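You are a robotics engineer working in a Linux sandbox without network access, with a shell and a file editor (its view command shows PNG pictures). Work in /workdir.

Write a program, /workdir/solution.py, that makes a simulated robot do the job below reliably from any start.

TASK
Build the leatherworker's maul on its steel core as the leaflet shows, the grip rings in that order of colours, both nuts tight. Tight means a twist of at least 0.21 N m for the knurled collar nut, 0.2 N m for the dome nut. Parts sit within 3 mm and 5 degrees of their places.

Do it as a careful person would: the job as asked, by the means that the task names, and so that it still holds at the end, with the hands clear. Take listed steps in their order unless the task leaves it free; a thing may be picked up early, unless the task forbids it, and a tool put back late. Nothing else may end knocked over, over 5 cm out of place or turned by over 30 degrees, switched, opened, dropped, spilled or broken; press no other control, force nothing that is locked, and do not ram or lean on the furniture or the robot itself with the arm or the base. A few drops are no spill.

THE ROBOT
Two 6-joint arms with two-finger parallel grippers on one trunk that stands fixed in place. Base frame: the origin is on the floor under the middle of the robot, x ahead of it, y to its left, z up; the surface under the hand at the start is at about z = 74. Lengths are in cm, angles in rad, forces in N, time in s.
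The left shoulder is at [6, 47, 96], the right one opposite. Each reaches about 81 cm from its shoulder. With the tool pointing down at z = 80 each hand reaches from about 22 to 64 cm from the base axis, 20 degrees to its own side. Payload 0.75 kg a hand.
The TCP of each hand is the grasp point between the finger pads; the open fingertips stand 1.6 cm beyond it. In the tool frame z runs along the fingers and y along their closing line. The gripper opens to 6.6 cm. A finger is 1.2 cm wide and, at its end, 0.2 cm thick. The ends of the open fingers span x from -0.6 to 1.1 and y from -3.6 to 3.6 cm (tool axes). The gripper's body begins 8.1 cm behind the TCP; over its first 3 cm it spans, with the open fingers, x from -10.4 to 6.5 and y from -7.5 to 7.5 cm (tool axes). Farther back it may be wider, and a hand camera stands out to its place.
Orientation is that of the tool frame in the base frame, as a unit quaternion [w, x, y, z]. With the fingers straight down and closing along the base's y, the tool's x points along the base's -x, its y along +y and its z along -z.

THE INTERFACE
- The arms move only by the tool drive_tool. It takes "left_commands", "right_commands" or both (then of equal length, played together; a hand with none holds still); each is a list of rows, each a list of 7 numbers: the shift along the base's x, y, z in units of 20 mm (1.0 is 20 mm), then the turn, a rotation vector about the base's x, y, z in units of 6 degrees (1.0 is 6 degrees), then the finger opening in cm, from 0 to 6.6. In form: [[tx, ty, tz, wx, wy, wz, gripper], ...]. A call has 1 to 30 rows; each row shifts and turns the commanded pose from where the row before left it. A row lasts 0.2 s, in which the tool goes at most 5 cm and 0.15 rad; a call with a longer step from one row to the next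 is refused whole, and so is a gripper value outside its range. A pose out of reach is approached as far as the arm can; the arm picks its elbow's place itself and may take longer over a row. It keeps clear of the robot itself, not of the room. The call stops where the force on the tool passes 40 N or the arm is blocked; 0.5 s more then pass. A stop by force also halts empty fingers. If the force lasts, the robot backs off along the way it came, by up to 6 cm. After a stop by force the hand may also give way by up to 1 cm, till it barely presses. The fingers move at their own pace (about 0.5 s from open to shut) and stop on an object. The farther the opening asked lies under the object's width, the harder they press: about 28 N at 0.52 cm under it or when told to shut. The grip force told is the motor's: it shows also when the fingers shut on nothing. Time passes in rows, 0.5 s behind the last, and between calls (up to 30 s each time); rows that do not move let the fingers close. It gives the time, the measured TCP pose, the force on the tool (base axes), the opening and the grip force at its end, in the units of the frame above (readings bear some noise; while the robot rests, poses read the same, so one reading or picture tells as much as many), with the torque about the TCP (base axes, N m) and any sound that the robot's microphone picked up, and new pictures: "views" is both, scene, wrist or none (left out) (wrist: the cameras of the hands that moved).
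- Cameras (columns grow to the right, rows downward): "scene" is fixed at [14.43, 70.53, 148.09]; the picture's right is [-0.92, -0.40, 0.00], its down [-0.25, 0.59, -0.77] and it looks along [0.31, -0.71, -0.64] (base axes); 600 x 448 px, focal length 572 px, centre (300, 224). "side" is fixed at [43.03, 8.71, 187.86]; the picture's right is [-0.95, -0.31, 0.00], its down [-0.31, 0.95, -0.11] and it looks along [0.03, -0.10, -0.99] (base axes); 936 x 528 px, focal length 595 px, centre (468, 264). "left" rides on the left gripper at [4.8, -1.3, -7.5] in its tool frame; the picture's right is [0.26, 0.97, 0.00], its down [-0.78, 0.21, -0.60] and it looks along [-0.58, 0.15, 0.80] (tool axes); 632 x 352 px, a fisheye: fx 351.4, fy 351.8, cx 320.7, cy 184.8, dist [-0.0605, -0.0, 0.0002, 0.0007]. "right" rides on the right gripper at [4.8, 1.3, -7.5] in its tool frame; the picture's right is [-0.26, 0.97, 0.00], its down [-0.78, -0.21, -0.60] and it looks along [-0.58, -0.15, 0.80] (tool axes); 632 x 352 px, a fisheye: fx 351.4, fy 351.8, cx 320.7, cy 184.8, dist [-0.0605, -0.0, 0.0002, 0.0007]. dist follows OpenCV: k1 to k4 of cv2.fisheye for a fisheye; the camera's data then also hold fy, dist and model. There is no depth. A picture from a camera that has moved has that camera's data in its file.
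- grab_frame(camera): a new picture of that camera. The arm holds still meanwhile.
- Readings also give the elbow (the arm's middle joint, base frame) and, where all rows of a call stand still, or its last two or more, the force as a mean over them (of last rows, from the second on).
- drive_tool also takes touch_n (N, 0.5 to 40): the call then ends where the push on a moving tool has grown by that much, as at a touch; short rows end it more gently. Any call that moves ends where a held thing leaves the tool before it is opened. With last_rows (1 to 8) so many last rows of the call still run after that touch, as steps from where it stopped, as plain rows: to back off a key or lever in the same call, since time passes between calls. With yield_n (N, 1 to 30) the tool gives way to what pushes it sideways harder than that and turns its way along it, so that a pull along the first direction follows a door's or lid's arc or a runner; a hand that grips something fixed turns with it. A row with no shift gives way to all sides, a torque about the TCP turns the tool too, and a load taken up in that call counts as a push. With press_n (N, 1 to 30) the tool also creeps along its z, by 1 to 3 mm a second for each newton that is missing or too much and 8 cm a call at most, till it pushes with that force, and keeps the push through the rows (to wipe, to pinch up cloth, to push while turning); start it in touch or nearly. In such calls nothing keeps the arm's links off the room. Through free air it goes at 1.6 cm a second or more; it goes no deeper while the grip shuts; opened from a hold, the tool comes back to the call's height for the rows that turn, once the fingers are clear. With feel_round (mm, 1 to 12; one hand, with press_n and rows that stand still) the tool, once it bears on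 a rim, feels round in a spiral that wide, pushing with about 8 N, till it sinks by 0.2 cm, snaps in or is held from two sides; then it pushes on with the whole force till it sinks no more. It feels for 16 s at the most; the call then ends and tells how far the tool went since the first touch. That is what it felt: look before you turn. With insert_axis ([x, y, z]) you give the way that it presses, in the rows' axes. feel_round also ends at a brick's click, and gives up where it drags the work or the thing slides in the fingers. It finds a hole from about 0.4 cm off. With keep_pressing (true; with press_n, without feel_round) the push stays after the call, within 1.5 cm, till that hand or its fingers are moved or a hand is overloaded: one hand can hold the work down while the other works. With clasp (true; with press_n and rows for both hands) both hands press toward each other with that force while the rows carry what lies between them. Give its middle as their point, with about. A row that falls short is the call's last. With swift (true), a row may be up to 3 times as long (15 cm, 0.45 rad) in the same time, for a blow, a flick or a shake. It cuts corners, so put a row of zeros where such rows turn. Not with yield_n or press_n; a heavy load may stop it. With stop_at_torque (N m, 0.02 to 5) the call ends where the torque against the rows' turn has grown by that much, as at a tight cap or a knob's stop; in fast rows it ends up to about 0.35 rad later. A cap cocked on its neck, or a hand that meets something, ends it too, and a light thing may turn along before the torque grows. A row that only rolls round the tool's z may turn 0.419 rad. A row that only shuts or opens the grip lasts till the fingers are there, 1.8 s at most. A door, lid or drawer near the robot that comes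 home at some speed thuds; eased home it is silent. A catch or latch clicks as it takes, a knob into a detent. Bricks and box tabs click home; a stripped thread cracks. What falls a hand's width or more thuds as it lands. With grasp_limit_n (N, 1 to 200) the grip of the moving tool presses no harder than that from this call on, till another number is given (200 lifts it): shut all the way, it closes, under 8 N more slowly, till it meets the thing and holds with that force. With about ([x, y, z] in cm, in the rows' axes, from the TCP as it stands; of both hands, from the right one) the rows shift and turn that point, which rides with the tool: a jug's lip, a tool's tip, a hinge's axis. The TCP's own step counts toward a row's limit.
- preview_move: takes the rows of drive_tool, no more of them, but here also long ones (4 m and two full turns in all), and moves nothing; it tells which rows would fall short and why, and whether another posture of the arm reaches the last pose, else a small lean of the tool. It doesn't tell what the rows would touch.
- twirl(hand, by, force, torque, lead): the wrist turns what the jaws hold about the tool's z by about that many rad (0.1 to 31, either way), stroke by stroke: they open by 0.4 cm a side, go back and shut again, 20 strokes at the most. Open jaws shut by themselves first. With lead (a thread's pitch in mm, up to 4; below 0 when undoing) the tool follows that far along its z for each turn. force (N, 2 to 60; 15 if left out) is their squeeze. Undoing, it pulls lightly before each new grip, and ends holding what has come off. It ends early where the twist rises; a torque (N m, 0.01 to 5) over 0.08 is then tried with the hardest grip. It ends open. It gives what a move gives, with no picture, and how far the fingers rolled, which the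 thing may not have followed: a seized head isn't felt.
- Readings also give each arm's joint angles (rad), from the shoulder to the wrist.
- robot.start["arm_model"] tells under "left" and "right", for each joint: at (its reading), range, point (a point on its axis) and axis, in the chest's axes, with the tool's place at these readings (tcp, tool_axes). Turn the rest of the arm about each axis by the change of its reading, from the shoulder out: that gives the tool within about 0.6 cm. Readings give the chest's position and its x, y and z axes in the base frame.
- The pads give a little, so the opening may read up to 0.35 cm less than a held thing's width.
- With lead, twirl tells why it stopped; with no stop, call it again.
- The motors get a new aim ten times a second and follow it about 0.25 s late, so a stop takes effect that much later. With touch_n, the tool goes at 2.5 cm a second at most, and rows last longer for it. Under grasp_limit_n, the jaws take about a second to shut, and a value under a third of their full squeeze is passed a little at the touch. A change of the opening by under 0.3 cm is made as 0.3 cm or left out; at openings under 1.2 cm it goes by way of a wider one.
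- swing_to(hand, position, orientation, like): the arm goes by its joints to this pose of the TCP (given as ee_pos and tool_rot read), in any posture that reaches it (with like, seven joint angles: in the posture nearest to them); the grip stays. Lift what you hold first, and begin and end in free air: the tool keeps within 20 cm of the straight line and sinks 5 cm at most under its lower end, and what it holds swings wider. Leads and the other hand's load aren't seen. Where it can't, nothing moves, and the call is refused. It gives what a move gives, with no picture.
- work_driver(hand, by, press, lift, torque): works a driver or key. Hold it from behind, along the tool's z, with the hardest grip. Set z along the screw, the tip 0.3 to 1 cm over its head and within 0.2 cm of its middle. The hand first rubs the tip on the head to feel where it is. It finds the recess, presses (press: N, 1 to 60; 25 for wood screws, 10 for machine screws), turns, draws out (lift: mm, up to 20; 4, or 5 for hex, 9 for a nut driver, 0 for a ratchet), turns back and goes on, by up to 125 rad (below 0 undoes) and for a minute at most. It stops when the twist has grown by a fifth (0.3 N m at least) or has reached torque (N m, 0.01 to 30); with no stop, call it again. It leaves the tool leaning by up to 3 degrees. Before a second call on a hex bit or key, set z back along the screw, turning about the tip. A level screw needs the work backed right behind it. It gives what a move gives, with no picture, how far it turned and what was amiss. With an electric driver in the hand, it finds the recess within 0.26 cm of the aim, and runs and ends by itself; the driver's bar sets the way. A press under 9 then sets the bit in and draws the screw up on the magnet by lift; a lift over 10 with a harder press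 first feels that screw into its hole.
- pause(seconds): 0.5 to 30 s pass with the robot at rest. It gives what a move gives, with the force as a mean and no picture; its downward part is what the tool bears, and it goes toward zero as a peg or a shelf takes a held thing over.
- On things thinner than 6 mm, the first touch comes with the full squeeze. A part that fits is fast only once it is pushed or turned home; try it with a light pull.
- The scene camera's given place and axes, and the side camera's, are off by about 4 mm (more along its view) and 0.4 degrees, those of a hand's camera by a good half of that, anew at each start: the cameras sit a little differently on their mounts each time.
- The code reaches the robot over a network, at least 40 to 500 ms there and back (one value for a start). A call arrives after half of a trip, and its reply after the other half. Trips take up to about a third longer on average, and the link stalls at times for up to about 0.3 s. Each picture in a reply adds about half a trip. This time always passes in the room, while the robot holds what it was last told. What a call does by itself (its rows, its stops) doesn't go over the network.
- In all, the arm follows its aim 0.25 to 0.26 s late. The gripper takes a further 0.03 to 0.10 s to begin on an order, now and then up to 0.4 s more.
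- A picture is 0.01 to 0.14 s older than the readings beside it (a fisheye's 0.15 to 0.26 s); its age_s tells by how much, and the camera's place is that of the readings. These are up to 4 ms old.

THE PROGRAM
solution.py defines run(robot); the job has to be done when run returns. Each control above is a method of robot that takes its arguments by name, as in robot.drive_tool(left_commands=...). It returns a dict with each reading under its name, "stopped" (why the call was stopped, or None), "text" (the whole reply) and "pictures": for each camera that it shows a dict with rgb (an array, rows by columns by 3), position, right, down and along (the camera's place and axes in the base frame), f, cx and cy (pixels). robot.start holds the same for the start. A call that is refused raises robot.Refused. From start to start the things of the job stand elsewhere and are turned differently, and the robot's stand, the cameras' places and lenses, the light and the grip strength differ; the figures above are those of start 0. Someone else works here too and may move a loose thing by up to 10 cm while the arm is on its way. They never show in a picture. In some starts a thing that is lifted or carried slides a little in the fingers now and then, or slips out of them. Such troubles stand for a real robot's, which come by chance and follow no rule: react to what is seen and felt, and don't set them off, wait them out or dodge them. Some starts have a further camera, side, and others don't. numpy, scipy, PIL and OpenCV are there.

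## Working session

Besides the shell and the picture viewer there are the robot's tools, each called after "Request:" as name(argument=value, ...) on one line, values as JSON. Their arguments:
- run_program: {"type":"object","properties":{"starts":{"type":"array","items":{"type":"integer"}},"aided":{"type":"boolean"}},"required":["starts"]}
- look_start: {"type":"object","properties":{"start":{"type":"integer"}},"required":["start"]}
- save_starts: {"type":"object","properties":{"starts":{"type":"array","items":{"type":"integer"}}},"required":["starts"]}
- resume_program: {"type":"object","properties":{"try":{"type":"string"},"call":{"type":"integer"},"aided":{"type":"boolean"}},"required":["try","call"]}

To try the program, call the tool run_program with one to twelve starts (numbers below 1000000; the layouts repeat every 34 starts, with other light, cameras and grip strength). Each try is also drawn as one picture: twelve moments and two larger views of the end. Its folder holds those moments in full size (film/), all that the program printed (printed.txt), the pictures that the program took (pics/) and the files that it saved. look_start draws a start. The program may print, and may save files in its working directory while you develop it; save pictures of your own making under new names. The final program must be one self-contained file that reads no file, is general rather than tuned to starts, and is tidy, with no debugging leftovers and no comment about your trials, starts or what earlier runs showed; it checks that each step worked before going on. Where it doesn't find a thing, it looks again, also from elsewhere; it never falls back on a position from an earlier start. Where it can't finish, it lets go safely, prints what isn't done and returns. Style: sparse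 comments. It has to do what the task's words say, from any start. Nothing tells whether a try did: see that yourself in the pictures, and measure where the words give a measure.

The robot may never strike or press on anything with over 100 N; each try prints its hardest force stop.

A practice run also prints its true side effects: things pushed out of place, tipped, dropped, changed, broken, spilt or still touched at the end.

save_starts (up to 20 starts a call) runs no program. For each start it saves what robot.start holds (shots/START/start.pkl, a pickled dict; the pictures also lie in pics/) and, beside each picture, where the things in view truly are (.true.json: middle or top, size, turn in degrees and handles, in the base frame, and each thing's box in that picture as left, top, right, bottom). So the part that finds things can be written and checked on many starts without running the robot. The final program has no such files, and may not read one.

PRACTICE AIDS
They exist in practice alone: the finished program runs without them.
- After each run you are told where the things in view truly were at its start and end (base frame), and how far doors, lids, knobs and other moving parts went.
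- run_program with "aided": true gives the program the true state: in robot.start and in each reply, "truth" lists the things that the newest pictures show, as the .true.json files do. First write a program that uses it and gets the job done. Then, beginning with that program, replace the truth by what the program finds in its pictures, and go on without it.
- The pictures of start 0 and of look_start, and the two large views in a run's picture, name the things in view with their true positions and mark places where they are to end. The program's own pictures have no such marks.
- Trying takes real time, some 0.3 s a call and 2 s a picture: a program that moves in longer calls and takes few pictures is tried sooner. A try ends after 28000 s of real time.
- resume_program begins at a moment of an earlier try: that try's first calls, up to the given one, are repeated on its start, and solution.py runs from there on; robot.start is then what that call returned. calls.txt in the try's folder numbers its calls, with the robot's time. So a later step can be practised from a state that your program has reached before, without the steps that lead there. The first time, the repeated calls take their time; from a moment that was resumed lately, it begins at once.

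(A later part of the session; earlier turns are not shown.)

```bash
cd /workdir; ls runs | tail -12; grep -v '^ *T\|^   \[' runs/017_start58/log.txt | awk '/^sweep/{f=1} f' | cut -c1-220 | head -150
```

```text
014_start12
015_start21
017_start34
017_start38
017_start41
017_start43
017_start5
017_start50
017_start55
017_start58
017_start60
017_start65
sweep 75.0 [ 60. -60.]
 foot collar nut 9.48 [0. 0. 0.] 0.0 [0.]
0 foot 9.48 False w 0.0 21.6 [ -3.4  -10.12  27.96] 353.7
 foot collar nut 9.48 [0. 0. 0.] 0.0 [0.]
1 foot 9.48 False w 0.0 21.1 [ -3.92 -11.08  27.06] 360.8
 foot collar nut 9.48 [0. 0. 0.] 0.0 [0.]
2 foot 9.48 False w 0.0 21.6 [  1.93 -30.28  29.93] 370.6
 foot collar nut 9.48 [0. 0. 0.] 0.0 [0.]
3 foot 9.48 False w 0.0 22.1 [ -3.89 -40.54  36.92] 376.2
 foot collar nut 9.48 [-0.08  0.    0.31] 0.33 [0.57]
4 foot 9.54 False w 0.0 21.6 [ -6.76 -38.53  27.92] 381.4
 foot collar nut 9.54 [-0.   -0.   -0.02] 0.0 [0.5]
5 foot 9.54 False w 0.0 21.6 [ -4.61 -13.26  -1.81] 392.9
 foot collar nut 9.54 [-0.08  0.05 -0.03] 0.38 [1.]
6 foot 9.53 False w 0.0 21.9 [-14.35   1.82   1.03] 403.6
 foot collar nut 9.53 [0. 0. 0.] 0.0 [0.]
7 foot 9.53 False w 0.0 19.3 [ 4.63 -5.45 -0.68] 414.1
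 foot collar nut 9.53 [-0.   -0.   -0.02] 0.0 [0.07]
8 foot 9.53 False w 0.0 21.6 [-5.98 -5.04  3.29] 427.0
 foot collar nut 9.53 [ 0.   -0.   -0.38] 0.0 [1.]
9 foot 9.53 False w 0.0 21.0 [ -4.99 -15.98  -1.28] 434.8
 foot collar nut 9.53 [-0.02  0.01  0.01] 0.04 [1.]
10 foot 9.53 False w 0.0 19.3 [ -4.93 -12.18   6.24] 443.2
 foot collar nut 9.53 [-0.   -0.   -0.52] 0.0 [1.]
11 foot 9.53 False w 0.0 21.2 [-13.76  -7.9    7.66] 452.0
 foot collar nut 9.53 [-0.   -0.   -0.17] 0.0 [1.]
12 foot 9.53 False w 0.0 21.4 [-33.2  -23.93  12.31] 457.4
 foot collar nut 9.53 [-0.    0.    0.12] 0.01 [0.32]
13 foot 9.53 False w 0.0 20.3 [-31.06 -25.22  11.08] 461.6
 foot collar nut 9.53 [ 0.   -0.   -0.39] 0.0 [0.33]
14 foot 9.53 False w 0.0 21.9 [-29.3  -26.73   9.79] 465.8
 foot collar nut 9.53 [ 0.  -0.  -0.9] 0.0 [0.73]
15 foot 9.53 False w 0.0 21.2 [-28.84 -27.67   7.91] 472.9
 foot collar nut 9.53 [0. 0. 0.] 0.0 [1.]
16 foot 9.53 False w 0.0 21.9 [-29.44 -28.98   4.25] 479.8
 foot collar nut 9.53 [0. 0. 0.] 0.0 [1.]
17 foot 9.53 False w 0.0 22.1 [-30.12 -30.02   2.94] 484.7
 foot collar nut 9.53 [0. 0. 0.] 0.0 [1.]
18 foot 9.53 False w 0.0 21.6 [-36.56 -33.43   4.93] 494.6
 foot collar nut 9.53 [0. 0. 0.] 0.0 [0.]
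19 foot 9.53 False w 0.0 19.5 [-21.62 -29.49 -10.03] 504.0
 foot collar nut 9.53 [0. 0. 0.] 0.0 [0.]
20 foot 9.53 False w 0.0 22.1 [-0.23 -0.25  0.51] 514.8
 foot collar nut 9.53 [-0.04  0.01 -0.37] 0.06 [0.86]
21 foot 9.53 False w 0.0 22.1 [-0.29 -0.15 -0.1 ] 522.3
 foot collar nut 9.53 [-0.   -0.    0.08] 0.0 [1.]
22 foot 9.53 False w 0.0 19.3 [-0.1  -0.07  0.11] 529.6
 foot collar nut 9.53 [ 0.    0.   -0.19] 0.0 [1.]
23 foot 9.53 False w 0.0 21.7 [-0.02 -0.13 -0.05] 537.0
 foot collar nut 9.53 [0. 0. 0.] 0.0 [1.]
24 foot 9.53 False w 0.0 22.1 [-0.03 -0.11  0.09] 544.5
 foot collar nut 9.53 [0. 0. 0.] 0.0 [1.]
25 foot 9.53 False w 0.0 22.0 [-0.15 -0.12 -0.23] 552.0
 foot collar nut 9.53 [0. 0. 0.] 0.0 [1.]
26 foot 9.53 False w 0.0 21.8 [ 0.02 -0.03  0.05] 559.7
 foot collar nut 9.53 [0. 0. 0.] 0.0 [1.]
27 foot 9.53 False w 0.0 21.0 [-0.06 -0.01 -0.03] 567.2
 foot collar nut 9.53 [0. 0. 0.] 0.0 [1.]
28 foot 9.53 False w 0.0 20.4 [-0.05 -0.08 -0.01] 574.8
 foot collar nut 9.53 [0. 0. 0.] 0.0 [1.]
29 foot 9.53 False w 0.0 21.9 [-0.15  0.03 -0.  ] 582.1
 foot collar nut 9.53 [0. 0. 0.] 0.0 [1.]
30 foot 9.53 False w 0.0 22.1 [-0.04  0.04  0.2 ] 589.5
 foot collar nut 9.53 [0. 0. 0.] 0.0 [1.]
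31 foot 9.53 False w 0.0 21.8 [-0.03 -0.08 -0.04] 597.2
 foot collar nut 9.53 [0. 0. 0.] 0.0 [1.]
32 foot 9.53 False w 0.0 20.4 [-0.01 -0.17 -0.1 ] 604.9
 foot collar nut 9.53 [0. 0. 0.] 0.0 [1.]
33 foot 9.53 False w 0.0 19.0 [ 0.03 -0.05  0.02] 612.2
 foot collar nut 9.53 [0. 0. 0.] 0.0 [1.]
34 foot 9.53 False w 0.0 22.1 [ 0.02  0.01 -0.01] 619.5
 foot collar nut 9.53 [0. 0. 0.] 0.0 [1.]
35 foot 9.53 False w 0.0 20.9 [0.02 0.02 0.02] 626.9
 foot collar nut 9.53 [0. 0. 0.] 0.0 [1.]
36 foot 9.53 False w 0.0 22.1 [ 0.06  0.01 -0.01] 634.9
 foot collar nut 9.53 [0. 0. 0.] 0.0 [1.]
37 foot 9.53 False w 0.0 22.0 [ 0.14 -0.   -0.02] 642.8
MISHAP Traceback (most recent call last):
  File "solution.py", line 1683, in mount
    self.tighten(kind, foot)
    ~~~~~~~~~~~~^^^^^^^^^^^^
  File "solution.py", line 1663, in tighten
    raise Mishap(f"the {kind.name} doesn't come tight")
<run_path>.Mishap: the collar nut doesn't come tight

 foot collar nut 8.4 [ 0.02 -0.   -0.31] 0.01 [1.]
 foot collar nut 8.9 [-0.01  0.    0.05] 0.02 [1.]
 foot collar nut 9.4 [-0.02  0.01  0.16] 0.04 [1.]
 foot collar nut 8.4 [0. 0. 0.] 0.0 [1.]
 foot collar nut 8.9 [0. 0. 0.] 0.0 [1.]
 foot collar nut 9.4 [0. 0. 0.] 0.0 [1.]
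 foot collar nut 8.4 [0. 0. 0.] 0.0 [1.]
 foot collar nut 8.9 [0. 0. 0.] 0.0 [1.]
 foot collar nut 9.4 [0. 0. 0.] 0.0 [1.]
  stock True red ring [ 56.26 -23.06  75.75] [ 0. -0.  1.] 0.72
  stock True brown ring [ 44.86 -28.53  75.75] [ 0. -0.  1.] 0.65
  stock True beige ring [ 52.77 -13.73  75.75] [ 0. -0.  1.] 0.63
  stock True beige ring [49.04 21.83 75.75] [ 0. -0.  1.] 0.59
  stock True pommel [43.09 -3.03 75.65] [ 0. -0.  1.] 0.58
  stock True red ring [53.58 31.13 75.75] [0. 0. 1.] 0.58
  stock True brown ring [46.94 28.62 75.75] [0. 0. 1.] 0.57
  stock True black ring [ 36.72 -30.58  74.55] [ 0. -0.  1.] 0.55
  stock True beige ring [59.15 31.62 75.75] [ 0. -0.  1.] 0.51
  stock True black ring [38.38 15.71 75.21] [-0.54  0.06  0.84] 0.49
  stock True dome nut [ 70.67 -32.82  75.05] [ 0. -0. -1.] 0.38
  stock False dome nut [45.85 49.14 75.32] [-0.92 -0.39 -0.01] 0.26
  stock False dome nut [47.82 43.03 75.31] [-0.74  0.67  0.01] 0.22
  stock False dome nut [57.4  41.83 75.05] [-0. -0.  1.] 0.18
  stock False dome nut [63.66 49.9  75.32] [-1.   -0.   -0.01] 0.18
  stock False dome nut [52.62 43.72 75.31] [ 0.72 -0.69  0.06] 0.16
  stock False pommel [56.67  9.25 77.02] [-0.34 -0.94 -0.08] 0.13
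  stock True red ring [ 56.26 -23.06  75.75] [ 0. -0.  1.] 0.72
  stock True brown ring [ 44.88 -28.54  75.76] [ 0. -0.  1.] 0.67
  stock True beige ring [ 52.77 -13.73  75.75] [ 0. -0.  1.] 0.63
  stock True red ring [53.58 31.13 75.75] [0. 0. 1.] 0.58
  stock True pommel [43.09 -3.04 75.65] [ 0. -0.  1.] 0.56
  stock True beige ring [49.07 21.83 75.75] [ 0. -0.  1.] 0.56
  stock True black ring [ 36.73 -30.58  74.56] [ 0. -0.  1.] 0.54
  stock True brown ring [46.96 28.62 75.75] [ 0. -0.  1.] 0.53
  stock True beige ring [59.15 31.62 75.75] [ 0. -0.  1.] 0.51
  stock True black ring [38.42 15.68 75.21] [-0.66 -0.01  0.75] 0.43
  stock True dome nut [ 70.67 -32.82  75.05] [ 0. -0. -1.] 0.38
  stock False dome nut [45.85 49.13 75.32] [-0.92 -0.38 -0.02] 0.23
  stock False dome nut [47.85 43.03 75.31] [-0.74  0.68  0.02] 0.23
  stock False dome nut [57.46 41.81 75.05] [-0. -0.  1.] 0.17
  stock False dome nut [63.65 49.9  75.32] [-1.    0.   -0.01] 0.13
  stock False collar nut [57.06  9.16 76.83] [-0.36 -0.93  0.  ] 0.13
  stock True red ring [ 56.26 -23.06  75.75] [ 0. -0.  1.] 0.72
  stock True brown ring [ 44.88 -28.55  75.76] [ 0. -0.  1.] 0.66
  stock True beige ring [ 52.78 -13.72  75.75] [ 0. -0.  1.] 0.61
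  stock True pommel [43.09 -3.04 75.65] [ 0. -0.  1.] 0.56
  stock True red ring [53.59 31.13 75.75] [0. 0. 1.] 0.56
  stock True beige ring [49.08 21.83 75.75] [ 0. -0.  1.] 0.54
  stock True beige ring [59.18 31.62 75.75] [ 0. -0.  1.] 0.54
  stock True black ring [ 36.73 -30.58  74.56] [ 0. -0.  1.] 0.54
  stock True brown ring [46.99 28.64 75.75] [ 0. -0.  1.] 0.53
  stock True black ring [38.42 15.68 75.21] [-0.66 -0.01  0.75] 0.43
  stock True dome nut [ 70.67 -32.82  75.05] [ 0. -0. -1.] 0.38
  stock False dome nut [45.85 49.13 75.32] [-0.92 -0.38 -0.02] 0.23
  stock False dome nut [47.85 43.03 75.31] [-0.74  0.68  0.02] 0.23
  stock False dome nut [57.43 41.83 75.05] [-0. -0.  1.] 0.17
  stock False dome nut [52.64 43.73 75.31] [ 0.72 -0.7   0.06] 0.15
  stock False dome nut [63.65 49.89 75.31] [-1.    0.   -0.01] 0.14
  stock False collar nut [57.41  8.74 76.84] [-0.41 -0.91  0.01] 0.13
  stock True red ring [ 56.26 -23.06  75.75] [ 0. -0.  1.] 0.72
  stock True brown ring [ 44.88 -28.55  75.76] [ 0. -0.  1.] 0.66
  stock True beige ring [ 52.79 -13.74  75.75] [ 0. -0.  1.] 0.61
  stock True pommel [43.09 -3.04 75.65] [ 0. -0.  1.] 0.56
  stock True red ring [53.59 31.13 75.75] [0. 0. 1.] 0.56
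  stock True beige ring [49.08 21.83 75.75] [ 0. -0.  1.] 0.54
```

```bash
cd /workdir; ls runs/017_start58 | grep -v '^d[0-9]' ; grep -n '' runs/017_start58/log.txt | grep -v ':   \[' | awk -F: '/sweep/{print NR; exit}'; n=$(grep -n '^sweep' runs/017_start58/log.txt | head -1 | cut -d: -f1); sed -n "$((n-40)),$((n+8))p" runs/017_start58/log.txt | grep -v '^   \[' | cut -c1-250; head -c 600 runs/017_start58/calls.txt
```

```text
calls.txt
film
film.png
log.txt
pics
printed.txt
shown.pkl
solution.py
survey.pkl
164
      T [46.12 -5.07 86.09] [('core', [51.0, -3.5, 86.0], 0, -90.0), ('plate', [50.9, -3.5, 83.2], 0, -120.0)]
 foot plate 7.6 [0.03 0.06 0.  ] 0.53 [1.]
fetch collar nut [ 37.33 -13.13  74.7 ] [-0.  0.  1.] right True 2.41 292.7
      T [ 31.97 -11.86  79.21] [('nut', [37.1, -13.0, 74.7], 0, 63.0), ('pommel', [42.9, -2.9, 75.6], 0, 65.0)]
locate collar nut right [ 0.08 -0.07 -0.  ] 0.67 [0.99]
fetch collar nut [ 37.41 -13.2   74.7 ] [0. 0. 1.] right True 2.57 295.6
 at None [ 0.02 -0.03 -0.09] [0.6 0.6 1. ] 40.0 [ 0.26  0.   -1.39] [ 1.06  0.62  1.97 -1.29  0.6   2.19]
 width 3.11 [ 0.04 -0.11 -0.12] 27.8
      T [ 37.37 -13.2   79.56] [('nut', [37.3, -13.0, 78.4], 2, 61.0), ('pommel', [42.9, -2.9, 75.6], 0, 65.0)]
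 held [-0.05 -0.01  0.29] [ 1.29 -1.37 -1.08] 0.68 [0.8] 3.11 9 0
      T [ 50.97  -3.71 100.9 ] [('nut', [50.9, -3.6, 99.7], 0, 65.0), ('core', [51.0, -3.5, 86.0], 0, -90.0)]
 held [-0.02 -0.01 -0.03] [ 0.31  0.03 -0.25] 0.7 [0.82] 3.11 9 0
      T [51.01 -3.65 99.63] [('nut', [50.9, -3.5, 98.4], 0, 105.0), ('core', [51.0, -3.5, 86.0], 0, -90.0)]
 held [ 0.04 -0.04 -0.03] [-0.35 -0.08  0.28] 0.62 [0.84] 3.11 9 0
 tip [0.88 0.45] [51.15 -3.61 96.8 ] [-0.03  0.02 -0.  ]
 over True (0, 0) 0.0 [ 0.75  0.53  1.18  0.07  0.77 -0.05]
  sink [-0.06 -0.01  0.44] [ 5.12 -1.17 -0.4 ]
  sink [-0.18  0.07  0.  ] [ 0.51 -0.63  1.6 ]
  sink [-0.22  0.07 -0.1 ] [-3.45 -0.57 -0.6 ]
  sink [-0.2   0.06 -0.49] [-1.69 -0.32 -0.4 ]
  sink [-0.21  0.05 -0.77] [-3.55  0.77 -1.1 ]
      T [50.83 -3.8  97.91] [('nut', [50.7, -3.6, 96.7], 2, 106.0), ('core', [51.0, -3.5, 86.0], 0, -90.0)]
 held [-0.01  0.01  0.01] [-0.23  0.21  0.19] 0.58 [0.83] 3.11 9 0
 in [-0.2  -0.11 -0.76] [-3.1 -1.9 -1.1]
 down 17.2 None [0.04 0.03 0.15] [1.2 0.9 0.8]
 down 13.55 None [-0.06  0.02  0.1 ] [0.8 0.5 1.4]
 down 9.9 None [ 0.09 -0.17  0.16] [1.  0.4 1.4]
      T [51.11 -3.93 87.12] [('core', [51.0, -3.5, 86.0], 0, -90.0), ('nut', [51.1, -3.7, 85.9], 1, 105.0)]
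 held [-0.01 -0.01  0.01] [ 0.37 -0.37 -0.31] 0.47 [0.85] 3.11 45 -0.5
 end [-0.02 -0.04  0.09] [-0.5  0.5  3.1]
      T [47.82 -6.9  87.78] [('core', [51.0, -3.5, 86.0], 0, -90.0), ('nut', [51.0, -3.5, 85.3], 0, 109.0)]
 foot collar nut 9.4 [0.05 0.03 0.08] 0.44 [1.]
sweep 75.0 [ 60. -60.]
      T [ 65.66  -5.9  112.84] [('core', [51.0, -3.5, 86.0], 0, -90.0), ('nut', [51.0, -3.5, 85.3], 0, 109.0)]
 foot collar nut 9.48 [0. 0. 0.] 0.0 [0.]
0 foot 9.48 False w 0.0 21.6 [ -3.4  -10.12  27.96] 353.7
      T [ 47.99 -14.61 114.27] [('core', [51.0, -3.5, 86.0], 0, -90.0), ('nut', [51.0, -3.5, 85.3], 0, 109.0)]
 foot collar nut 9.48 [0. 0. 0.] 0.0 [0.]
1 foot 9.48 False w 0.0 21.1 [ -3.92 -11.08  27.06] 360.8
1 1.3 s drive_tool
2 4.6 s drive_tool
3 5.8 s drive_tool
4 9.9 s drive_tool
5 10.2 s grab_frame
6 10.7 s grab_frame
7 13.5 s drive_tool
8 13.7 s grab_frame
9 16.3 s drive_tool
10 16.5 s grab_frame
11 19.5 s drive_tool
12 19.7 s grab_frame
13 24.2 s drive_tool
14 24.5 s grab_frame
15 26.8 s drive_tool
16 27.1 s grab_frame
17 30.0 s drive_tool
18 30.2 s grab_frame
19 34.0 s drive_tool
20 34.2 s grab_frame
21 38.8 s drive_tool
22 39.0 s grab_frame
23 41.7 s drive_tool
24 44.3 s drive_tool
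25 44.5 s grab_frame
26 47.2 s drive_tool
27 47.5 s grab_frame
28 50.5 s drive_tool
29 50.7 s grab_frame
30 5
```

```bash
cd /workdir; grep -v '^ *T\|^   \[' runs/017_start55/log.txt | awk '/^sweep/{f=1} f' | cut -c1-220 | head -90
```

```text
sweep 75.0 [ 75. -75.]
 foot collar nut 9.42 [ 0.04 -0.    0.05] 0.34 [0.88]
0 foot 9.44 True w 3.08 33.3 [ 0.07 -0.02  0.06] 270.3
     None 149.84 [-1.8 -5.7 -0.5] [-0.06  0.01  0.18] felt 0 twist 0.0 3.08 []
 foot collar nut 9.36 [ 0.08 -0.02 -0.  ] 0.39 [0.98]
1 foot 9.36 True w 3.1 32.4 [-0.03 -0.07 -0.01] 286.3
     None 150.57 [-1.4 -5.7 -0.7] [ 0.06 -0.03  0.18] felt 0.0 twist 0.0 3.1 []
 foot collar nut 9.29 [ 0.07  0.02 -0.03] 0.32 [0.98]
2 foot 9.28 True w 3.1 33.2 [ 0.04  0.06 -0.  ] 299.7
     None 150.42 [-1.8 -3.7  1.6] [ 0.07 -0.05  0.09] felt -0.09 twist 0.0 3.1 []
 foot collar nut 9.21 [ 0.07 -0.03  0.04] 0.38 [0.98]
3 foot 9.22 True w 3.1 34.0 [0.02 0.06 0.  ] 313.2
     None 150.53 [-1.1 -6.7 -1.6] [ 0.07 -0.12  0.17] felt -0.01 twist 0.0 3.1 []
 foot collar nut 9.15 [0.06 0.02 0.03] 0.31 [0.88]
4 foot 9.16 True w 3.08 32.9 [ 0.06 -0.02  0.05] 328.2
     None 150.38 [-2.6 -6.  -0.4] [ 0.09 -0.05  0.14] felt -0.03 twist 0.0 3.08 []
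 foot collar nut 9.08 [ 0.08 -0.02 -0.07] 0.31 [0.95]
5 foot 9.06 True w 3.08 32.7 [ 0.02 -0.03  0.06] 343.3
     None 150.53 [-1.3 -5.9 -1.3] [ 0.06 -0.14  0.14] felt -0.03 twist 0.0 3.08 []
 foot collar nut 8.99 [ 0.05 -0.    0.03] 0.37 [0.93]
6 foot 9.0 True w 3.08 33.1 [ 0.    0.04 -0.03] 357.3
     None 150.19 [-1.5 -4.2  0.5] [ 0.13 -0.06  0.18] felt 0.02 twist 0.0 3.08 []
 foot collar nut 8.92 [ 0.08 -0.01  0.08] 0.37 [0.95]
7 foot 8.95 True w 3.1 32.8 [ 0.08  0.02 -0.01] 371.8
     None 150.46 [-1.2 -6.  -1.3] [ 0.09 -0.06  0.14] felt -0.03 twist 0.0 3.1 []
 foot collar nut 8.88 [ 0.09 -0.02 -0.  ] 0.37 [0.98]
8 foot 8.88 True w 3.1 33.4 [-0.01  0.03  0.07] 386.3
     None 150.45 [-3.2 -5.  -0.7] [ 0.19 -0.07  0.17] felt 0.01 twist 0.0 3.1 []
 foot collar nut 8.8 [0.1  0.03 0.01] 0.34 [0.89]
9 foot 8.81 True w 3.08 33.1 [-0.03  0.03  0.05] 401.4
     None 150.87 [-1.  -5.   0.5] [ 0.13 -0.08  0.18] felt 0.01 twist 0.0 3.08 []
 foot collar nut 8.73 [ 0.11  0.02 -0.06] 0.33 [0.93]
10 foot 8.71 True w 3.08 33.3 [-0.05  0.02  0.1 ] 416.9
     None 150.14 [-1.8 -5.2 -0.2] [ 0.09 -0.04  0.17] felt 0.0 twist 0.0 3.06 []
 foot collar nut 8.64 [ 0.07 -0.04  0.  ] 0.38 [1.]
11 foot 8.64 True w 3.08 33.1 [0.04 0.03 0.03] 433.8
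     None 150.09 [-1.6 -4.4 -1.5] [ 0.1  -0.13  0.19] felt 0.02 twist 0.0 3.08 []
 foot collar nut 8.57 [ 0.08 -0.03  0.  ] 0.33 [0.96]
12 foot 8.57 False w 3.08 32.8 [-0.06  0.08 -0.  ] 450.3
     None 150.49 [-1.6 -3.3 -0.3] [ 0.21 -0.1   0.17] felt 0.0 twist 0.0 3.08 []
 foot collar nut 8.5 [ 0.09 -0.04  0.  ] 0.33 [0.91]
13 foot 8.5 True w 3.13 33.1 [-0.04 -0.08 -0.05] 464.7
     None 150.53 [-1.7 -5.9  0.4] [0.16 0.01 0.17] felt 0.0 twist 0.0 3.1 []
 foot collar nut 8.42 [ 0.08 -0.02 -0.  ] 0.34 [0.98]
14 foot 8.42 True w 3.1 33.2 [ 0.08  0.02 -0.01] 479.3
     None 150.16 [-3.4 -6.1  1.2] [0.08 0.03 0.38] felt 0.21 twist 0.28 3.08 []
15 foot 8.4 True w 3.1 32.6 [ 0.06  0.07 -0.05] 492.4
     None 150.87 [-5.6 -8.7  4.5] [-0.05  0.1   0.36] felt 0.19 twist 0.3 2.48 []
 foot collar nut 8.4 [-0.09 -0.1  -0.17] 0.15 [1.]
 foot collar nut 8.4 [-0.    0.    0.22] 0.04 [1.]
 foot collar nut 8.4 [ 0.01 -0.03 -0.33] 0.06 [1.]
 foot collar nut 8.4 [ 0.05 -0.06  0.13] 0.02 [1.]
MISHAP Traceback (most recent call last):
  File "solution.py", line 1709, in persist
    return action(attempt > 0)
  File "solution.py", line 1687, in mount
    raise Mishap(f"the {kind.name} isn't seen in its place")
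<run_path>.Mishap: the collar nut isn't seen in its place

 foot collar nut 8.4 [ 0.05 -0.02  0.57] 0.05 [1.]
 foot collar nut 8.9 [ 0.06 -0.02  0.08] 0.04 [1.]
 foot collar nut 9.4 [ 0.01 -0.    0.01] 0.05 [1.]
 foot collar nut 8.4 [-0.    0.01  0.27] 0.04 [1.]
 foot collar nut 8.9 [-0.    0.01 -0.23] 0.04 [1.]
 foot collar nut 9.4 [-0.    0.02 -0.23] 0.01 [1.]
 foot collar nut 8.4 [ 0.01 -0.01 -0.1 ] 0.03 [1.]
 foot collar nut 8.9 [-0.01  0.03  0.1 ] 0.05 [1.]
 foot collar nut 9.4 [-0.01  0.02 -0.4 ] 0.05 [1.]
  stock True red ring [57.86 20.91 75.75] [ 0. -0.  1.] 0.7
  stock True black ring [53.51  9.42 75.75] [ 0. -0.  1.] 0.63
  stock True brown ring [45.84 21.69 75.75] [ 0. -0.  1.] 0.62
  stock True brown ring [40.83 -7.09 75.75] [ 0. -0.  1.] 0.62
  stock True red ring [ 39.76 -37.82  75.75] [ 0. -0.  1.] 0.6
  stock True dome nut [ 60.01 -19.35  76.25] [-0. -0.  1.] 0.59
  stock True beige ring [41.67 14.97 75.75] [ 0. -0.  1.] 0.57
  stock True pommel [ 64.62 -40.58  75.65] [ 0. -0.  1.] 0.55
  stock True beige ring [ 37.2  -21.88  74.55] [0. 0. 1.] 0.54
  stock True black ring [ 40.9  -29.76  75.75] [ 0. -0.  1.] 0.53
  stock True beige ring [44.32  5.82 75.75] [ 0. -0.  1.] 0.49
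  stock False dome nut [45.67 39.23 75.33] [ 0.31 -0.95  0.03] 0.19
  stock False dome nut [47.55 33.2  75.28] [-0.36 -0.93  0.01] 0.19
  stock False dome nut [63.17 40.31 75.31] [-1.    0.01 -0.  ] 0.18
  stock False dome nut [56.81 32.39 75.05] [0. 0. 1.] 0.15
  stock False pommel [54.29 44.94 75.8 ] [ 0.68 -0.73  0.04] 0.13
  stock False dome nut [58.25 45.68 75.32] [-0.37 -0.93 -0.  ] 0.12
  stock False beige ring [27.08 49.4  74.55] [ 0. -0.  1.] 0.11
  stock True red ring [57.86 20.91 75.75] [ 0. -0.  1.] 0.7
  stock True brown ring [45.84 21.7  75.75] [ 0. -0.  1.] 0.67
  stock True black ring [53.51  9.42 75.75] [ 0. -0.  1.] 0.63
  stock True dome nut [ 60.01 -19.35  76.25] [-0. -0.  1.] 0.59
```

```bash
cd /workdir; n=$(grep -n '^12 foot' runs/017_start55/log.txt | head -1 | cut -d: -f1); sed -n "$((n-3)),$((n+30))p" runs/017_start55/log.txt | cut -c1-250; ls runs/017_start55/pics | wc -l; ls runs/017_start55/pics | sed -n 1,6p; cat runs/017_start55/printed.txt | head -30
```

```text
      T [ 51.24 -13.9   85.66] [('core', [51.0, -13.5, 86.0], 0, -92.0), ('nut', [51.0, -13.5, 84.5], 0, -41.0)]
   [41]
 foot collar nut 8.57 [ 0.08 -0.03  0.  ] 0.33 [0.96]
12 foot 8.57 False w 3.08 32.8 [-0.06  0.08 -0.  ] 450.3
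     None 150.49 [-1.6 -3.3 -0.3] [ 0.21 -0.1   0.17] felt 0.0 twist 0.0 3.08 []
      T [ 51.21 -13.89  85.46] [('core', [51.0, -13.5, 86.0], 0, -91.0), ('nut', [51.0, -13.5, 84.4], 0, 170.0)]
   [42]
 foot collar nut 8.5 [ 0.09 -0.04  0.  ] 0.33 [0.91]
13 foot 8.5 True w 3.13 33.1 [-0.04 -0.08 -0.05] 464.7
     None 150.53 [-1.7 -5.9  0.4] [0.16 0.01 0.17] felt 0.0 twist 0.0 3.1 []
      T [ 51.23 -13.93  85.4 ] [('core', [51.0, -13.5, 86.0], 0, -91.0), ('nut', [51.0, -13.5, 84.3], 0, 20.0)]
   [43]
 foot collar nut 8.42 [ 0.08 -0.02 -0.  ] 0.34 [0.98]
14 foot 8.42 True w 3.1 33.2 [ 0.08  0.02 -0.01] 479.3
     None 150.16 [-3.4 -6.1  1.2] [0.08 0.03 0.38] felt 0.21 twist 0.28 3.08 []
15 foot 8.4 True w 3.1 32.6 [ 0.06  0.07 -0.05] 492.4
     None 150.87 [-5.6 -8.7  4.5] [-0.05  0.1   0.36] felt 0.19 twist 0.3 2.48 []
      T [46.82 -9.84 86.67] [('core', [48.6, -11.9, 86.3], 16, -97.0), ('nut', [49.0, -12.2, 84.7], 16, -52.0)]
   [44]
 foot collar nut 8.4 [-0.09 -0.1  -0.17] 0.15 [1.]
      T [ 48.79 -19.64  87.24] [('core', [48.6, -11.9, 86.3], 16, -97.0), ('nut', [49.0, -12.2, 84.7], 16, -52.0)]
   [45]
 foot collar nut 8.4 [-0.    0.    0.22] 0.04 [1.]
      T [ 44.05 -13.42  87.22] [('core', [48.6, -11.9, 86.3], 16, -97.0), ('nut', [49.0, -12.2, 84.7], 16, -52.0)]
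   [46]
 foot collar nut 8.4 [ 0.01 -0.03 -0.33] 0.06 [1.]
      T [ 45.47 -17.32  87.12] [('core', [48.6, -11.9, 86.3], 16, -97.0), ('nut', [49.0, -12.2, 84.7], 16, -52.0)]
   [47]
 foot collar nut 8.4 [ 0.05 -0.06  0.13] 0.02 [1.]
MISHAP Traceback (most recent call last):
  File "solution.py", line 1709, in persist
    return action(attempt > 0)
  File "solution.py", line 1687, in mount
    raise Mishap(f"the {kind.name} isn't seen in its place")
498
000_left.json
000_left.png
000_right.json
000_right.png
000_scene.json
000_scene.png
Stopped: no collar nut is found. Not done: collar nut, black ring, brown ring, beige ring, red ring, beige ring, red ring, beige ring, brown ring, black ring, pommel, dome nut.
```

```bash
cd /workdir; cat tmp/mont.py; python3 tmp/mont.py 2 0.7 runs/017_start55/d042_seat.jpg runs/017_start55/d043_seat.jpg runs/017_start55/d044_seat.jpg runs/017_start55/d045_seat.jpg
```

```text
import sys,cv2,numpy as np,os
def mont(files,cols=2,scale=1.0,out='/workdir/tmp/a.png',crop=None):
    ims=[]
    for f in files:
        im=cv2.imread(f) if isinstance(f,str) else f
        if crop: im=im[crop[1]:crop[3],crop[0]:crop[2]]
        im=cv2.resize(im,None,fx=scale,fy=scale,interpolation=cv2.INTER_CUBIC if scale>1 else cv2.INTER_AREA)
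        if isinstance(f,str): cv2.putText(im,os.path.basename(f)[:-4],(4,14),0,.5,(0,255,255),1)
        ims.append(im)
    h=max(i.shape[0] for i in ims);w=max(i.shape[1] for i in ims)
    ims=[cv2.copyMakeBorder(i,0,h-i.shape[0],0,w-i.shape[1],0) for i in ims]
    while len(ims)%cols: ims.append(ims[0]*0)
    cv2.imwrite(out,np.vstack([np.hstack(ims[i:i+cols]) for i in range(0,len(ims),cols)]))
if __name__=='__main__':
    mont(sys.argv[3:],int(sys.argv[1]),float(sys.argv[2]))
```

View /workdir/tmp/a.png

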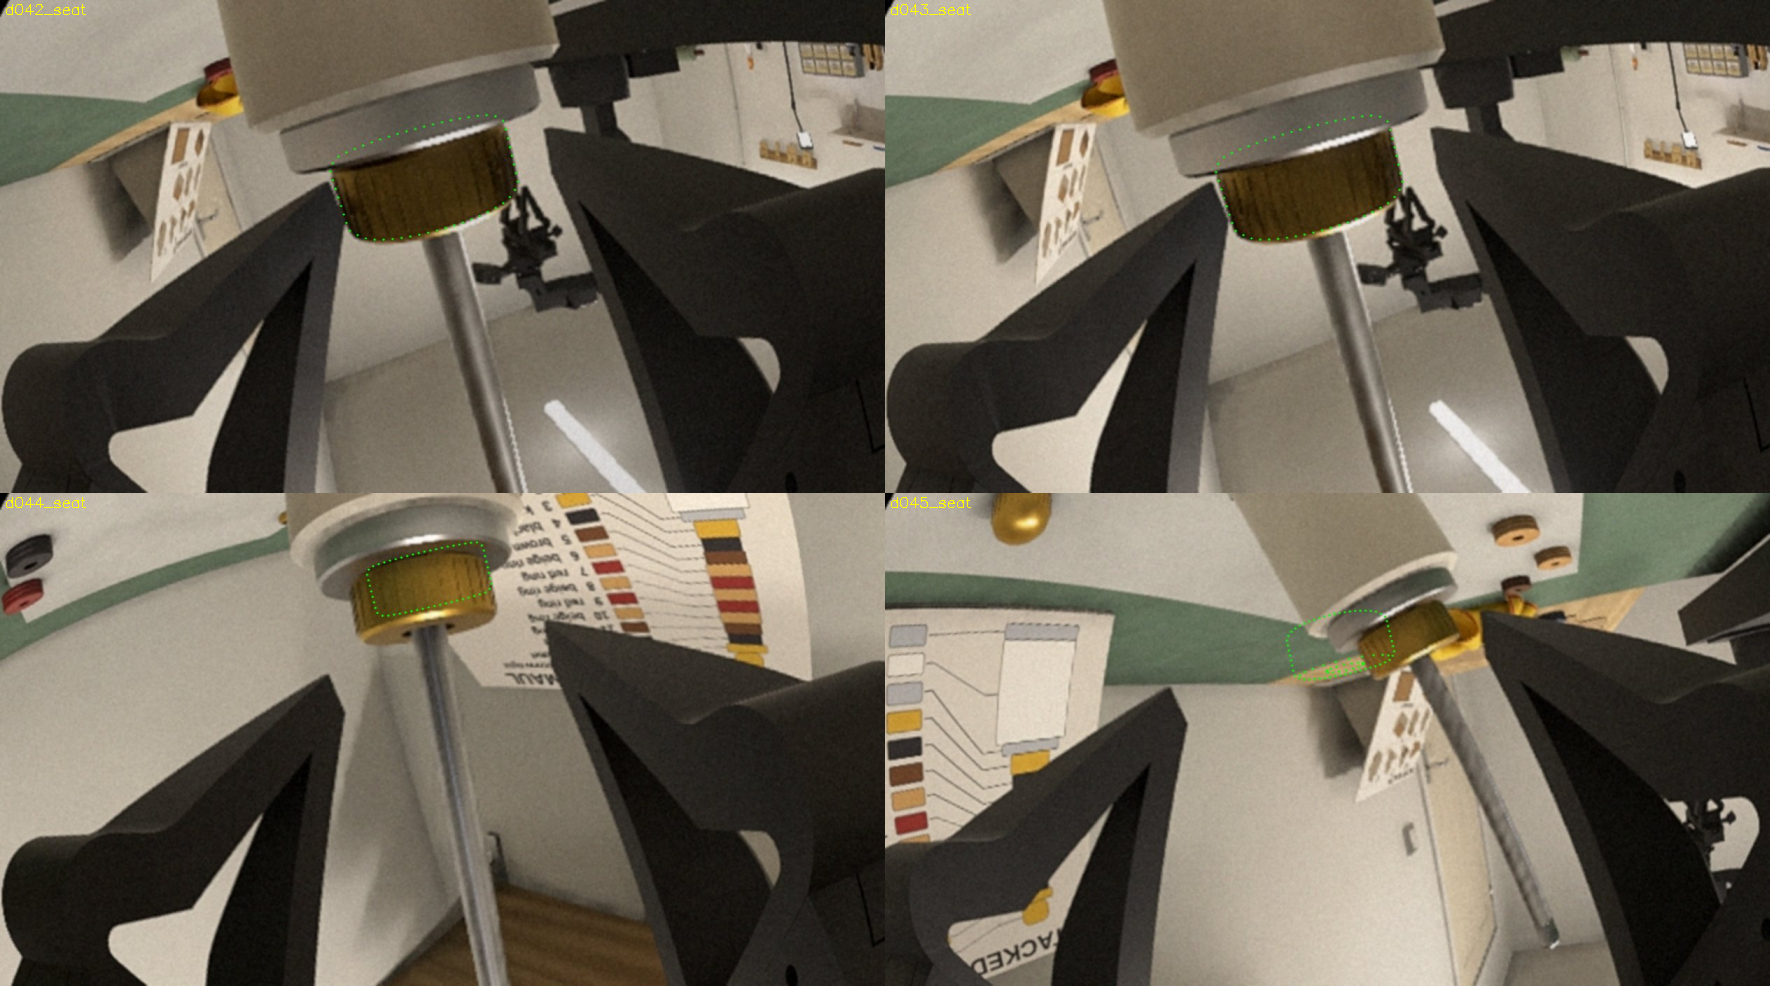

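```bash
cd /workdir; ls runs; ls tmp/*.py; cat tmp/rebuild.py; cat tmp/exp9.py | head -80
```

```text
003_start5
004_start5
004_start7
005_start5
006_start0
006_start16
006_start22
006_start26
006_start4
006_start9
007_start11
007_start7
008_start11
009_start0
009_start11
009_start12
009_start16
009_start2
009_start21
009_start3
009_start31
009_start4
009_start5
010_start12
011_start12
012_start12
013_start12
014_start12
015_start21
017_start34
017_start38
017_start41
017_start43
017_start5
017_start50
017_start55
017_start58
017_start60
017_start65
tmp/an1.py
tmp/an2.py
tmp/an3.py
tmp/an4.py
tmp/an5.py
tmp/an6.py
tmp/an7.py
tmp/an8.py
tmp/base.py
tmp/col.py
tmp/dbg.py
tmp/ds.py
tmp/exp1.py
tmp/exp10.py
tmp/exp2.py
tmp/exp3.py
tmp/exp4.py
tmp/exp5.py
tmp/exp6.py
tmp/exp7.py
tmp/exp8.py
tmp/exp9.py
tmp/fake.py
tmp/hook.py
tmp/job_v1.py
tmp/mont.py
tmp/pnp0.py
tmp/rebuild.py
tmp/sheet.py
tmp/t1.py
tmp/t10.py
tmp/t11.py
tmp/t12.py
tmp/t2.py
tmp/t3.py
tmp/t4.py
tmp/t5.py
tmp/t6.py
tmp/t7.py
tmp/t8.py
tmp/t9.py
tmp/tab.py
tmp/u1.py
tmp/u2.py
tmp/u3.py
tmp/u4.py
tmp/u5.py
tmp/u6.py
tmp/v1.py
tmp/v2.py

def rebuild(robot, run, pads, done):
    d = pickle.load(open(f'/workdir/runs/{run}/survey.pkl', 'rb'))
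    now = robot.start
    class F: start = d['start']
    job = Job(F); job.robot = robot
    arms = {a.name: a for a in job.arms}; W = job.world
    for n, q, pic in d['shots']:
        if q is not None: arms[n].q = q
        W.views.append(View(pic, arms.get(n) or job.stands[n]))
    for a, s in zip(job.arms, pads): a.pad_shift = np.array(s); a.robot = robot
    W.calibrate(job.arms); W.find_core(); W.find_leaflet()
    W.views = []
    for a in job.arms:
        a.read(now); a.aim = a.read_pose; a.q_aim = a.q.copy(); a.grip = float(np.clip(a.width, 0, 6.6))
    job.planner = Planner(W, job.arms); job.builder = job.planner.builder
    for _ in range(done):
        kind = job.todo.pop(0)
        W.stack.append(Fit(kind, W.core.points((job.seat + kind.half) * UP), UP)); job.seat += 2 * kind.half
    log('core', W.core.points(CORE_TOP * UP))
    return job

def run(robot):
    job = Job(robot)
    try:
        job.get_bearings()
        left, right = job.arms
        job.park(right); job.park(left)
        P = np.array([41, -4, 108.]); out = []
        L = tool(-0.62, 1.0); cam = P - L @ unit([-0.62, 0.15, 0.77]) * 27
        R0 = tool(1.0, 1.35)
        job.go(right, right.solve(P + 9 * R0[:, 2], R0))
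        ql = left.solve(cam - L @ [4.8, -1.3, -7.5], L); log(ql, cam)
        job.go(left, ql, still=2)
        for width, rolls in ((4.6, range(-165, 166, 22)), (0, range(165, -166, -30))):
            right.grip = width
            for roll in rolls:
                R = R0 @ rz(np.radians(roll)); q = right.solve(P + 9 * R[:, 2], R, right.q)
                if q is None: continue
                right.follow([q], still=2)
                v = job.look(left)
                out.append((v.rgb, v.cam.pic, v.cam.R, v.cam.c, right.pose(), right.width))
        pickle.dump(out, open('hand.pkl', 'wb'))
    except Exception:
        log(traceback.format_exc())
```

```bash
cd /workdir; awk '$2>325 && $2<375' runs/017_start58/calls.txt | tr '\n' ';'; echo; for s in 34 38 43 5 50 60 65; do echo "== $s"; grep -A1 '^sweep' runs/017_start$s/log.txt | grep sweep | tr '\n' ' '; echo; grep 'twist 0\.[1-9]' runs/017_start$s/log.txt | cut -c1-120; done
```

```text
179 326.0 s drive_tool;180 328.4 s drive_tool;181 330.9 s drive_tool;182 331.1 s grab_frame;183 332.6 s drive_tool;184 333.7 s drive_tool;185 335.9 s drive_tool;186 336.1 s grab_frame;187 340.0 s drive_tool;188 341.3 s drive_tool;189 343.5 s drive_tool;190 345.1 s drive_tool;191 345.3 s grab_frame;192 349.0 s drive_tool;193 350.0 s drive_tool;194 351.1 s drive_tool;195 352.1 s drive_tool;196 353.7 s drive_tool;197 354.8 s drive_tool;198 355.1 s grab_frame;199 356.3 s drive_tool;200 357.2 s drive_tool;201 358.2 s drive_tool;202 359.1 s drive_tool;203 360.8 s drive_tool;204 361.9 s drive_tool;205 362.2 s grab_frame;206 364.3 s drive_tool;207 366.1 s drive_tool;208 367.0 s drive_tool;209 369.0 s drive_tool;210 370.6 s drive_tool;211 371.8 s drive_tool;212 372.0 s grab_frame;213 374.6 s drive_tool;
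== 34
sweep 40.0 [ 67.5 -60. ] sweep 80.0 [ 67.5 -67.5] 
     None 129.09 [-0.9 -5.5  3.9] [ 0.08 -0.11  0.13] felt 0.01 twist 0.28 0.22 []
     None 129.0 [ 0.4 -7.   3.6] [ 0.16 -0.24  0.15] felt 0.03 twist 0.3 0.22 []
     None 134.62 [-1.6 -7.1 -0.6] [-0.02 -0.06  0.25] felt 0.11 twist 0.23 2.51 []
     None 135.03 [-2.  -8.5  1. ] [-0.07 -0.06  0.29] felt 0.15 twist 0.24 1.93 []
     None 135.27 [-2.  -8.8 -0.1] [-0.01 -0.08  0.33] felt 0.19 twist 0.26 2.15 []
     None 134.86 [-1.2 -9.1  0.6] [-0.07 -0.08  0.29] felt 0.15 twist 0.27 1.94 []
     None 135.5 [-1.7 -7.8 -0.8] [-0.07 -0.07  0.26] felt 0.12 twist 0.29 1.98 []
     None 134.01 [-2.5 -9.1  0. ] [-0.01 -0.09  0.24] felt 0.1 twist 0.31 1.94 []
== 38
sweep 70.0 [ 60. -60.] sweep 80.0 [ 67.5 -67.5] 
     None 119.92 [-1.4 -5.5  0. ] [ 0.1  -0.08  0.27] felt 0.13 twist 0.28 3.07 []
     None 119.76 [-2.8 -5.5  0.9] [-0.01  0.01  0.4 ] felt 0.26 twist 0.29 3.1 []
     None 134.7 [-2.8 -8.3 -2.1] [ 0.06 -0.1   0.29] felt 0.14 twist 0.23 2.5 []
     None 134.77 [-0.7 -7.5  0.7] [-0.04 -0.07  0.31] felt 0.16 twist 0.24 2.02 []
     None 134.41 [ 0.2 -7.1  1.7] [ 0.04 -0.12  0.25] felt 0.1 twist 0.26 1.95 []
     None 134.72 [-1.5 -6.9  1.2] [ 0.   -0.12  0.27] felt 0.12 twist 0.27 1.98 []
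     None 134.68 [-2.7 -8.9  0.4] [-0.04 -0.05  0.29] felt 0.14 twist 0.29 2.5 []
     None 135.02 [-0.7 -7.6 -0.7] [ 0.05 -0.12  0.29] felt 0.14 twist 0.3 1.98 []
== 43
sweep 75.0 [ 67.5 -67.5] sweep 80.0 [ 75. -75.] 
     None 135.29 [-2.4 -5.8  1. ] [ 0.01 -0.09  0.2 ] felt 0.05 twist 0.28 3.12 []
     None 134.9 [-2.2 -4.4  0. ] [ 0.12 -0.06  0.32] felt 0.17 twist 0.3 3.04 []
     None 150.26 [-5.  -8.1 -0.1] [ 0.02 -0.01  0.13] felt -0.01 twist 0.22 2.48 []
     None 150.77 [-3.9 -7.3  0.2] [ 0.01 -0.06  0.13] felt -0.01 twist 0.24 2.48 []
     None 149.28 [-3.7 -6.7  1.1] [-0.02 -0.02  0.23] felt 0.1 twist 0.26 2.52 []
     None 150.12 [-4.3 -8.9 -0.2] [ 0.   -0.1   0.31] felt 0.17 twist 0.28 1.92 []
     None 150.08 [-4.4 -7.7 -0.8] [-0.04 -0.09  0.29] felt 0.15 twist 0.29 1.92 []
== 5
sweep 70.0 [ 60. -60.] sweep 80.0 [ 67.5 -67.5] 
     None 120.6 [ 3.  -4.3  2.6] [-0.02  0.01  0.27] felt 0.1 twist 0.26 2.77 []
     None 119.8 [ 0.6 -6.9  1.4] [ 0.02 -0.03  0.3 ] felt 0.13 twist 0.27 2.77 []
     None 120.42 [ 1.  -7.   2.6] [0.04 0.   0.4 ] felt 0.23 twist 0.28 2.77 []
     None 120.46 [ 2.7 -4.6 -0.8] [ 0.18 -0.09  0.28] felt 0.11 twist 0.3 3.0 []
     None 135.09 [-3.5 -8.4 -1.1] [ 0.03 -0.09  0.3 ] felt 0.13 twist 0.2 2.5 []
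     None 135.29 [-0.9 -8.8  1.1] [ 0.02 -0.07  0.31] felt 0.14 twist 0.22 1.99 []
     None 135.32 [-0.4 -9.4  0.6] [ 0.02 -0.11  0.3 ] felt 0.13 twist 0.23 2.03 []
     None 135.12 [-0.8 -9.4  1.4] [ 0.   -0.1   0.31] felt 0.14 twist 0.25 2.03 []
     None 135.1 [-2.9 -8.8  1. ] [-0.15 -0.1   0.28] felt 0.11 twist 0.27 2.15 []
     None 135.06 [-1.9 -8.1  1.6] [-0.03 -0.02  0.33] felt 0.16 twist 0.28 1.91 []
     None 134.8 [-2.2 -8.7  0.9] [-0.07 -0.1   0.37] felt 0.2 twist 0.3 2.18 []
== 50
sweep 40.0 [ 60.  -67.5] 
     None 128.2 [-0.9 -3.7 -0.5] [0.07 0.02 0.22] felt 0.12 twist 0.26 3.1 []
     None 127.95 [-0.4 -7.2 -0.6] [ 0.16 -0.12  0.4 ] felt 0.31 twist 0.28 3.1 []
     None 127.03 [-0.7 -9.5  3.8] [-0.03 -0.13  0.12] felt 0.02 twist 0.29 0.22 []
== 60
sweep 40.0 [ 60. -60.] 
     None 120.64 [-2.  -7.   0.8] [ 0.07 -0.36  0.18] felt 0.04 twist 0.28 0.23 []
     None 120.24 [-1.5 -7.2  3. ] [ 0.1  -0.32  0.17] felt 0.03 twist 0.29 0.26 []
== 65
sweep 75.0 [ 67.5 -67.5] 
     None 134.71 [ 0.2 -5.9 -0.7] [ 0.04 -0.06  0.29] felt 0.14 twist 0.2 3.12 []
     None 135.34 [-0.8 -7.7  3.6] [0.   0.01 0.19] felt 0.04 twist 0.22 2.61 []
     None 135.18 [-2.5 -7.3  5.2] [-0.09  0.15  0.12] felt -0.03 twist 0.23 2.46 []
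     stopped in row 7 (right hand): the held thing left the tool; the commanded pose is now the measured one 38.22 [ 0.9
     None 135.84 [-2.1 -6.9  4.3] [0.01 0.12 0.17] felt 0.02 twist 0.25 2.54 []
     stopped in row 5 (right hand): the held thing left the tool; the commanded pose is now the measured one 25.33 [-2.8
     stopped in row 4 (right hand): the held thing left the tool; the commanded pose is now the measured one 16.99 [-4.4
     None 135.09 [-2.3 -6.1  2.1] [ 0.02 -0.04  0.31] felt 0.16 twist 0.27 3.08 []
     None 135.1 [-1.7 -5.8  3.1] [ 0.08 -0.02  0.31] felt 0.16 twist 0.29 3.08 []
```

```bash
cd /workdir; for r in 012_start12 013_start12 014_start12 015_start21; do echo "=== $r"; wc -l runs/$r/log.txt; done; sed -n '/^def run/,$p' runs/014_start12/solution.py | tail -60; head -70 runs/014_start12/log.txt | cut -c1-170
```

```text
=== 012_start12
98 runs/012_start12/log.txt
=== 013_start12
67 runs/013_start12/log.txt
=== 014_start12
37 runs/014_start12/log.txt
=== 015_start21
72 runs/015_start21/log.txt
def run(robot):
    try:
        log(time.ctime())
        job = rebuild(robot, '009_start12', [[0.22, -0.23, 0], [0, 0.1, -0.11]], 13)
        arm, planner, kind, foot = job.builder, job.planner, KINDS['dome nut'], 20.55
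        grip = Grip(kind, np.radians(80), 0.45); arm.grip = grip.width
        def at(yaw): return planner.on_core(grip, foot, np.radians(yaw))
        def stroke(a, b, step, limit):
            p, R = arm.pose(); now = np.degrees(wrap(np.arctan2(R[1, 2], R[0, 2]) - planner.bearing))
            arm.follow(planner.arc(grip, foot, np.radians(np.linspace(now, a, 7)), arm.q), 1.5, still=1)
            arm.settle(*at(a), (0.1, 0.1, 0.12), 0.04, 2)
            arm.set_grip(0, grasp_limit_n=limit); t0 = arm.reply['clock']; f = arm.reply['right_finger_force']
            arm.follow(planner.arc(grip, foot, np.radians(np.linspace(a, b, int(abs(b - a) / step) + 1)), arm.q)[1:], 1.5, free=False, still=0)
            tq, dt = arm.torque[2], arm.reply['clock'] - t0
            arm.set_grip(grip.width, grasp_limit_n=200)
            y = yaw_true(job); log('  ', a, b, step, 'grip', f, 'dt', dt, 'torque', tq, 'nut,pommel', y, sounds(arm)); return y[0]
        p, R = at(72)
        job.line(arm, p - 4.5 * R[:, 2], R); job.line(arm, p + 0.3 * UP, R, still=2)
        y = yaw_true(job); log(y)
        def loosen():
            for _ in range(9):
                y = stroke(22, 72, 1.7, 200)
                if y > 33: return y
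        log('loosen'); y = loosen()
        for limit in (6, 11, 17, 200):
            log('limit', limit)
            for _ in range(4):
                y0, y = y, stroke(72, 22, 7, limit)
                if y0 - y < 4: break
        log('loosen'); y = loosen()
        log('weak creep')
        for _ in range(3): y = stroke(72, 22, 7, 12)
        for _ in range(7): y = stroke(72, 22, 0.85, 12)
        log('full')
        for _ in range(2): y = stroke(72, 22, 7, 200)
        for _ in range(3): y = stroke(72, 22, 0.85, 200)
    except Exception:
        log(traceback.format_exc())
    log(time.ctime())
Thu Dec 31 02:42:02 2026
core [ 50.92 -13.41  96.8 ]
(0.0, 0.0)
loosen
   22 72 1.7 grip 24.8 dt 6.7 torque -0.12 nut,pommel (5.0, 5.0) []
   22 72 1.7 grip 25.1 dt 6.6 torque -0.17 nut,pommel (34.0, 11.0) []
limit 6
   72 22 7 grip 6.2 dt 2.1 torque 0.04 nut,pommel (33.0, 11.0) []
limit 11
   72 22 7 grip 9.7 dt 2.4 torque 0.17 nut,pommel (28.0, 10.0) []
   72 22 7 grip 10.0 dt 2.1 torque 0.15 nut,pommel (26.0, 9.0) []
limit 17
   72 22 7 grip 15.4 dt 2.2 torque 0.12 nut,pommel (19.0, 8.0) []
   72 22 7 grip 16.1 dt 2.3 torque 0.19 nut,pommel (16.0, 6.0) []
limit 200
   72 22 7 grip 25.4 dt 2.1 torque 0.24 nut,pommel (8.0, 5.0) []
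   72 22 7 grip 25.1 dt 2.5 torque 0.19 nut,pommel (6.0, 3.0) []
loosen
   22 72 1.7 grip 24.8 dt 6.6 torque -0.14 nut,pommel (34.0, 10.0) []
weak creep
   72 22 7 grip 12.0 dt 2.2 torque 0.08 nut,pommel (23.0, 9.0) []
   72 22 7 grip 12.0 dt 2.1 torque 0.09 nut,pommel (21.0, 8.0) []
   72 22 7 grip 12.1 dt 2.1 torque 0.11 nut,pommel (20.0, 6.0) []
   72 22 0.85 grip 12.3 dt 13.2 torque 0.13 nut,pommel (14.0, 1.0) []
   72 22 0.85 grip 12.1 dt 13.3 torque 0.14 nut,pommel (11.0, -2.0) []
   72 22 0.85 grip 11.9 dt 13.2 torque 0.17 nut,pommel (9.0, -4.0) []
   72 22 0.85 grip 12.1 dt 13.3 torque 0.12 nut,pommel (7.0, -6.0) []
   72 22 0.85 grip 12.6 dt 13.1 torque 0.13 nut,pommel (5.0, -8.0) []
   72 22 0.85 grip 12.3 dt 13.1 torque 0.2 nut,pommel (4.0, -9.0) []
   72 22 0.85 grip 12.2 dt 13.7 torque 0.1 nut,pommel (3.0, -10.0) []
full
   72 22 7 grip 25.5 dt 2.3 torque 0.14 nut,pommel (2.0, -11.0) []
   72 22 7 grip 25.0 dt 2.1 torque 0.14 nut,pommel (1.0, -11.0) []
   72 22 0.85 grip 24.9 dt 13.2 torque 0.17 nut,pommel (-2.0, -15.0) []
   72 22 0.85 grip 25.0 dt 13.0 torque 0.17 nut,pommel (-6.0, -19.0) []
   72 22 0.85 grip 25.1 dt 13.1 torque 0.23 nut,pommel (-9.0, -21.0) []
Thu Dec 31 03:09:11 2026
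```

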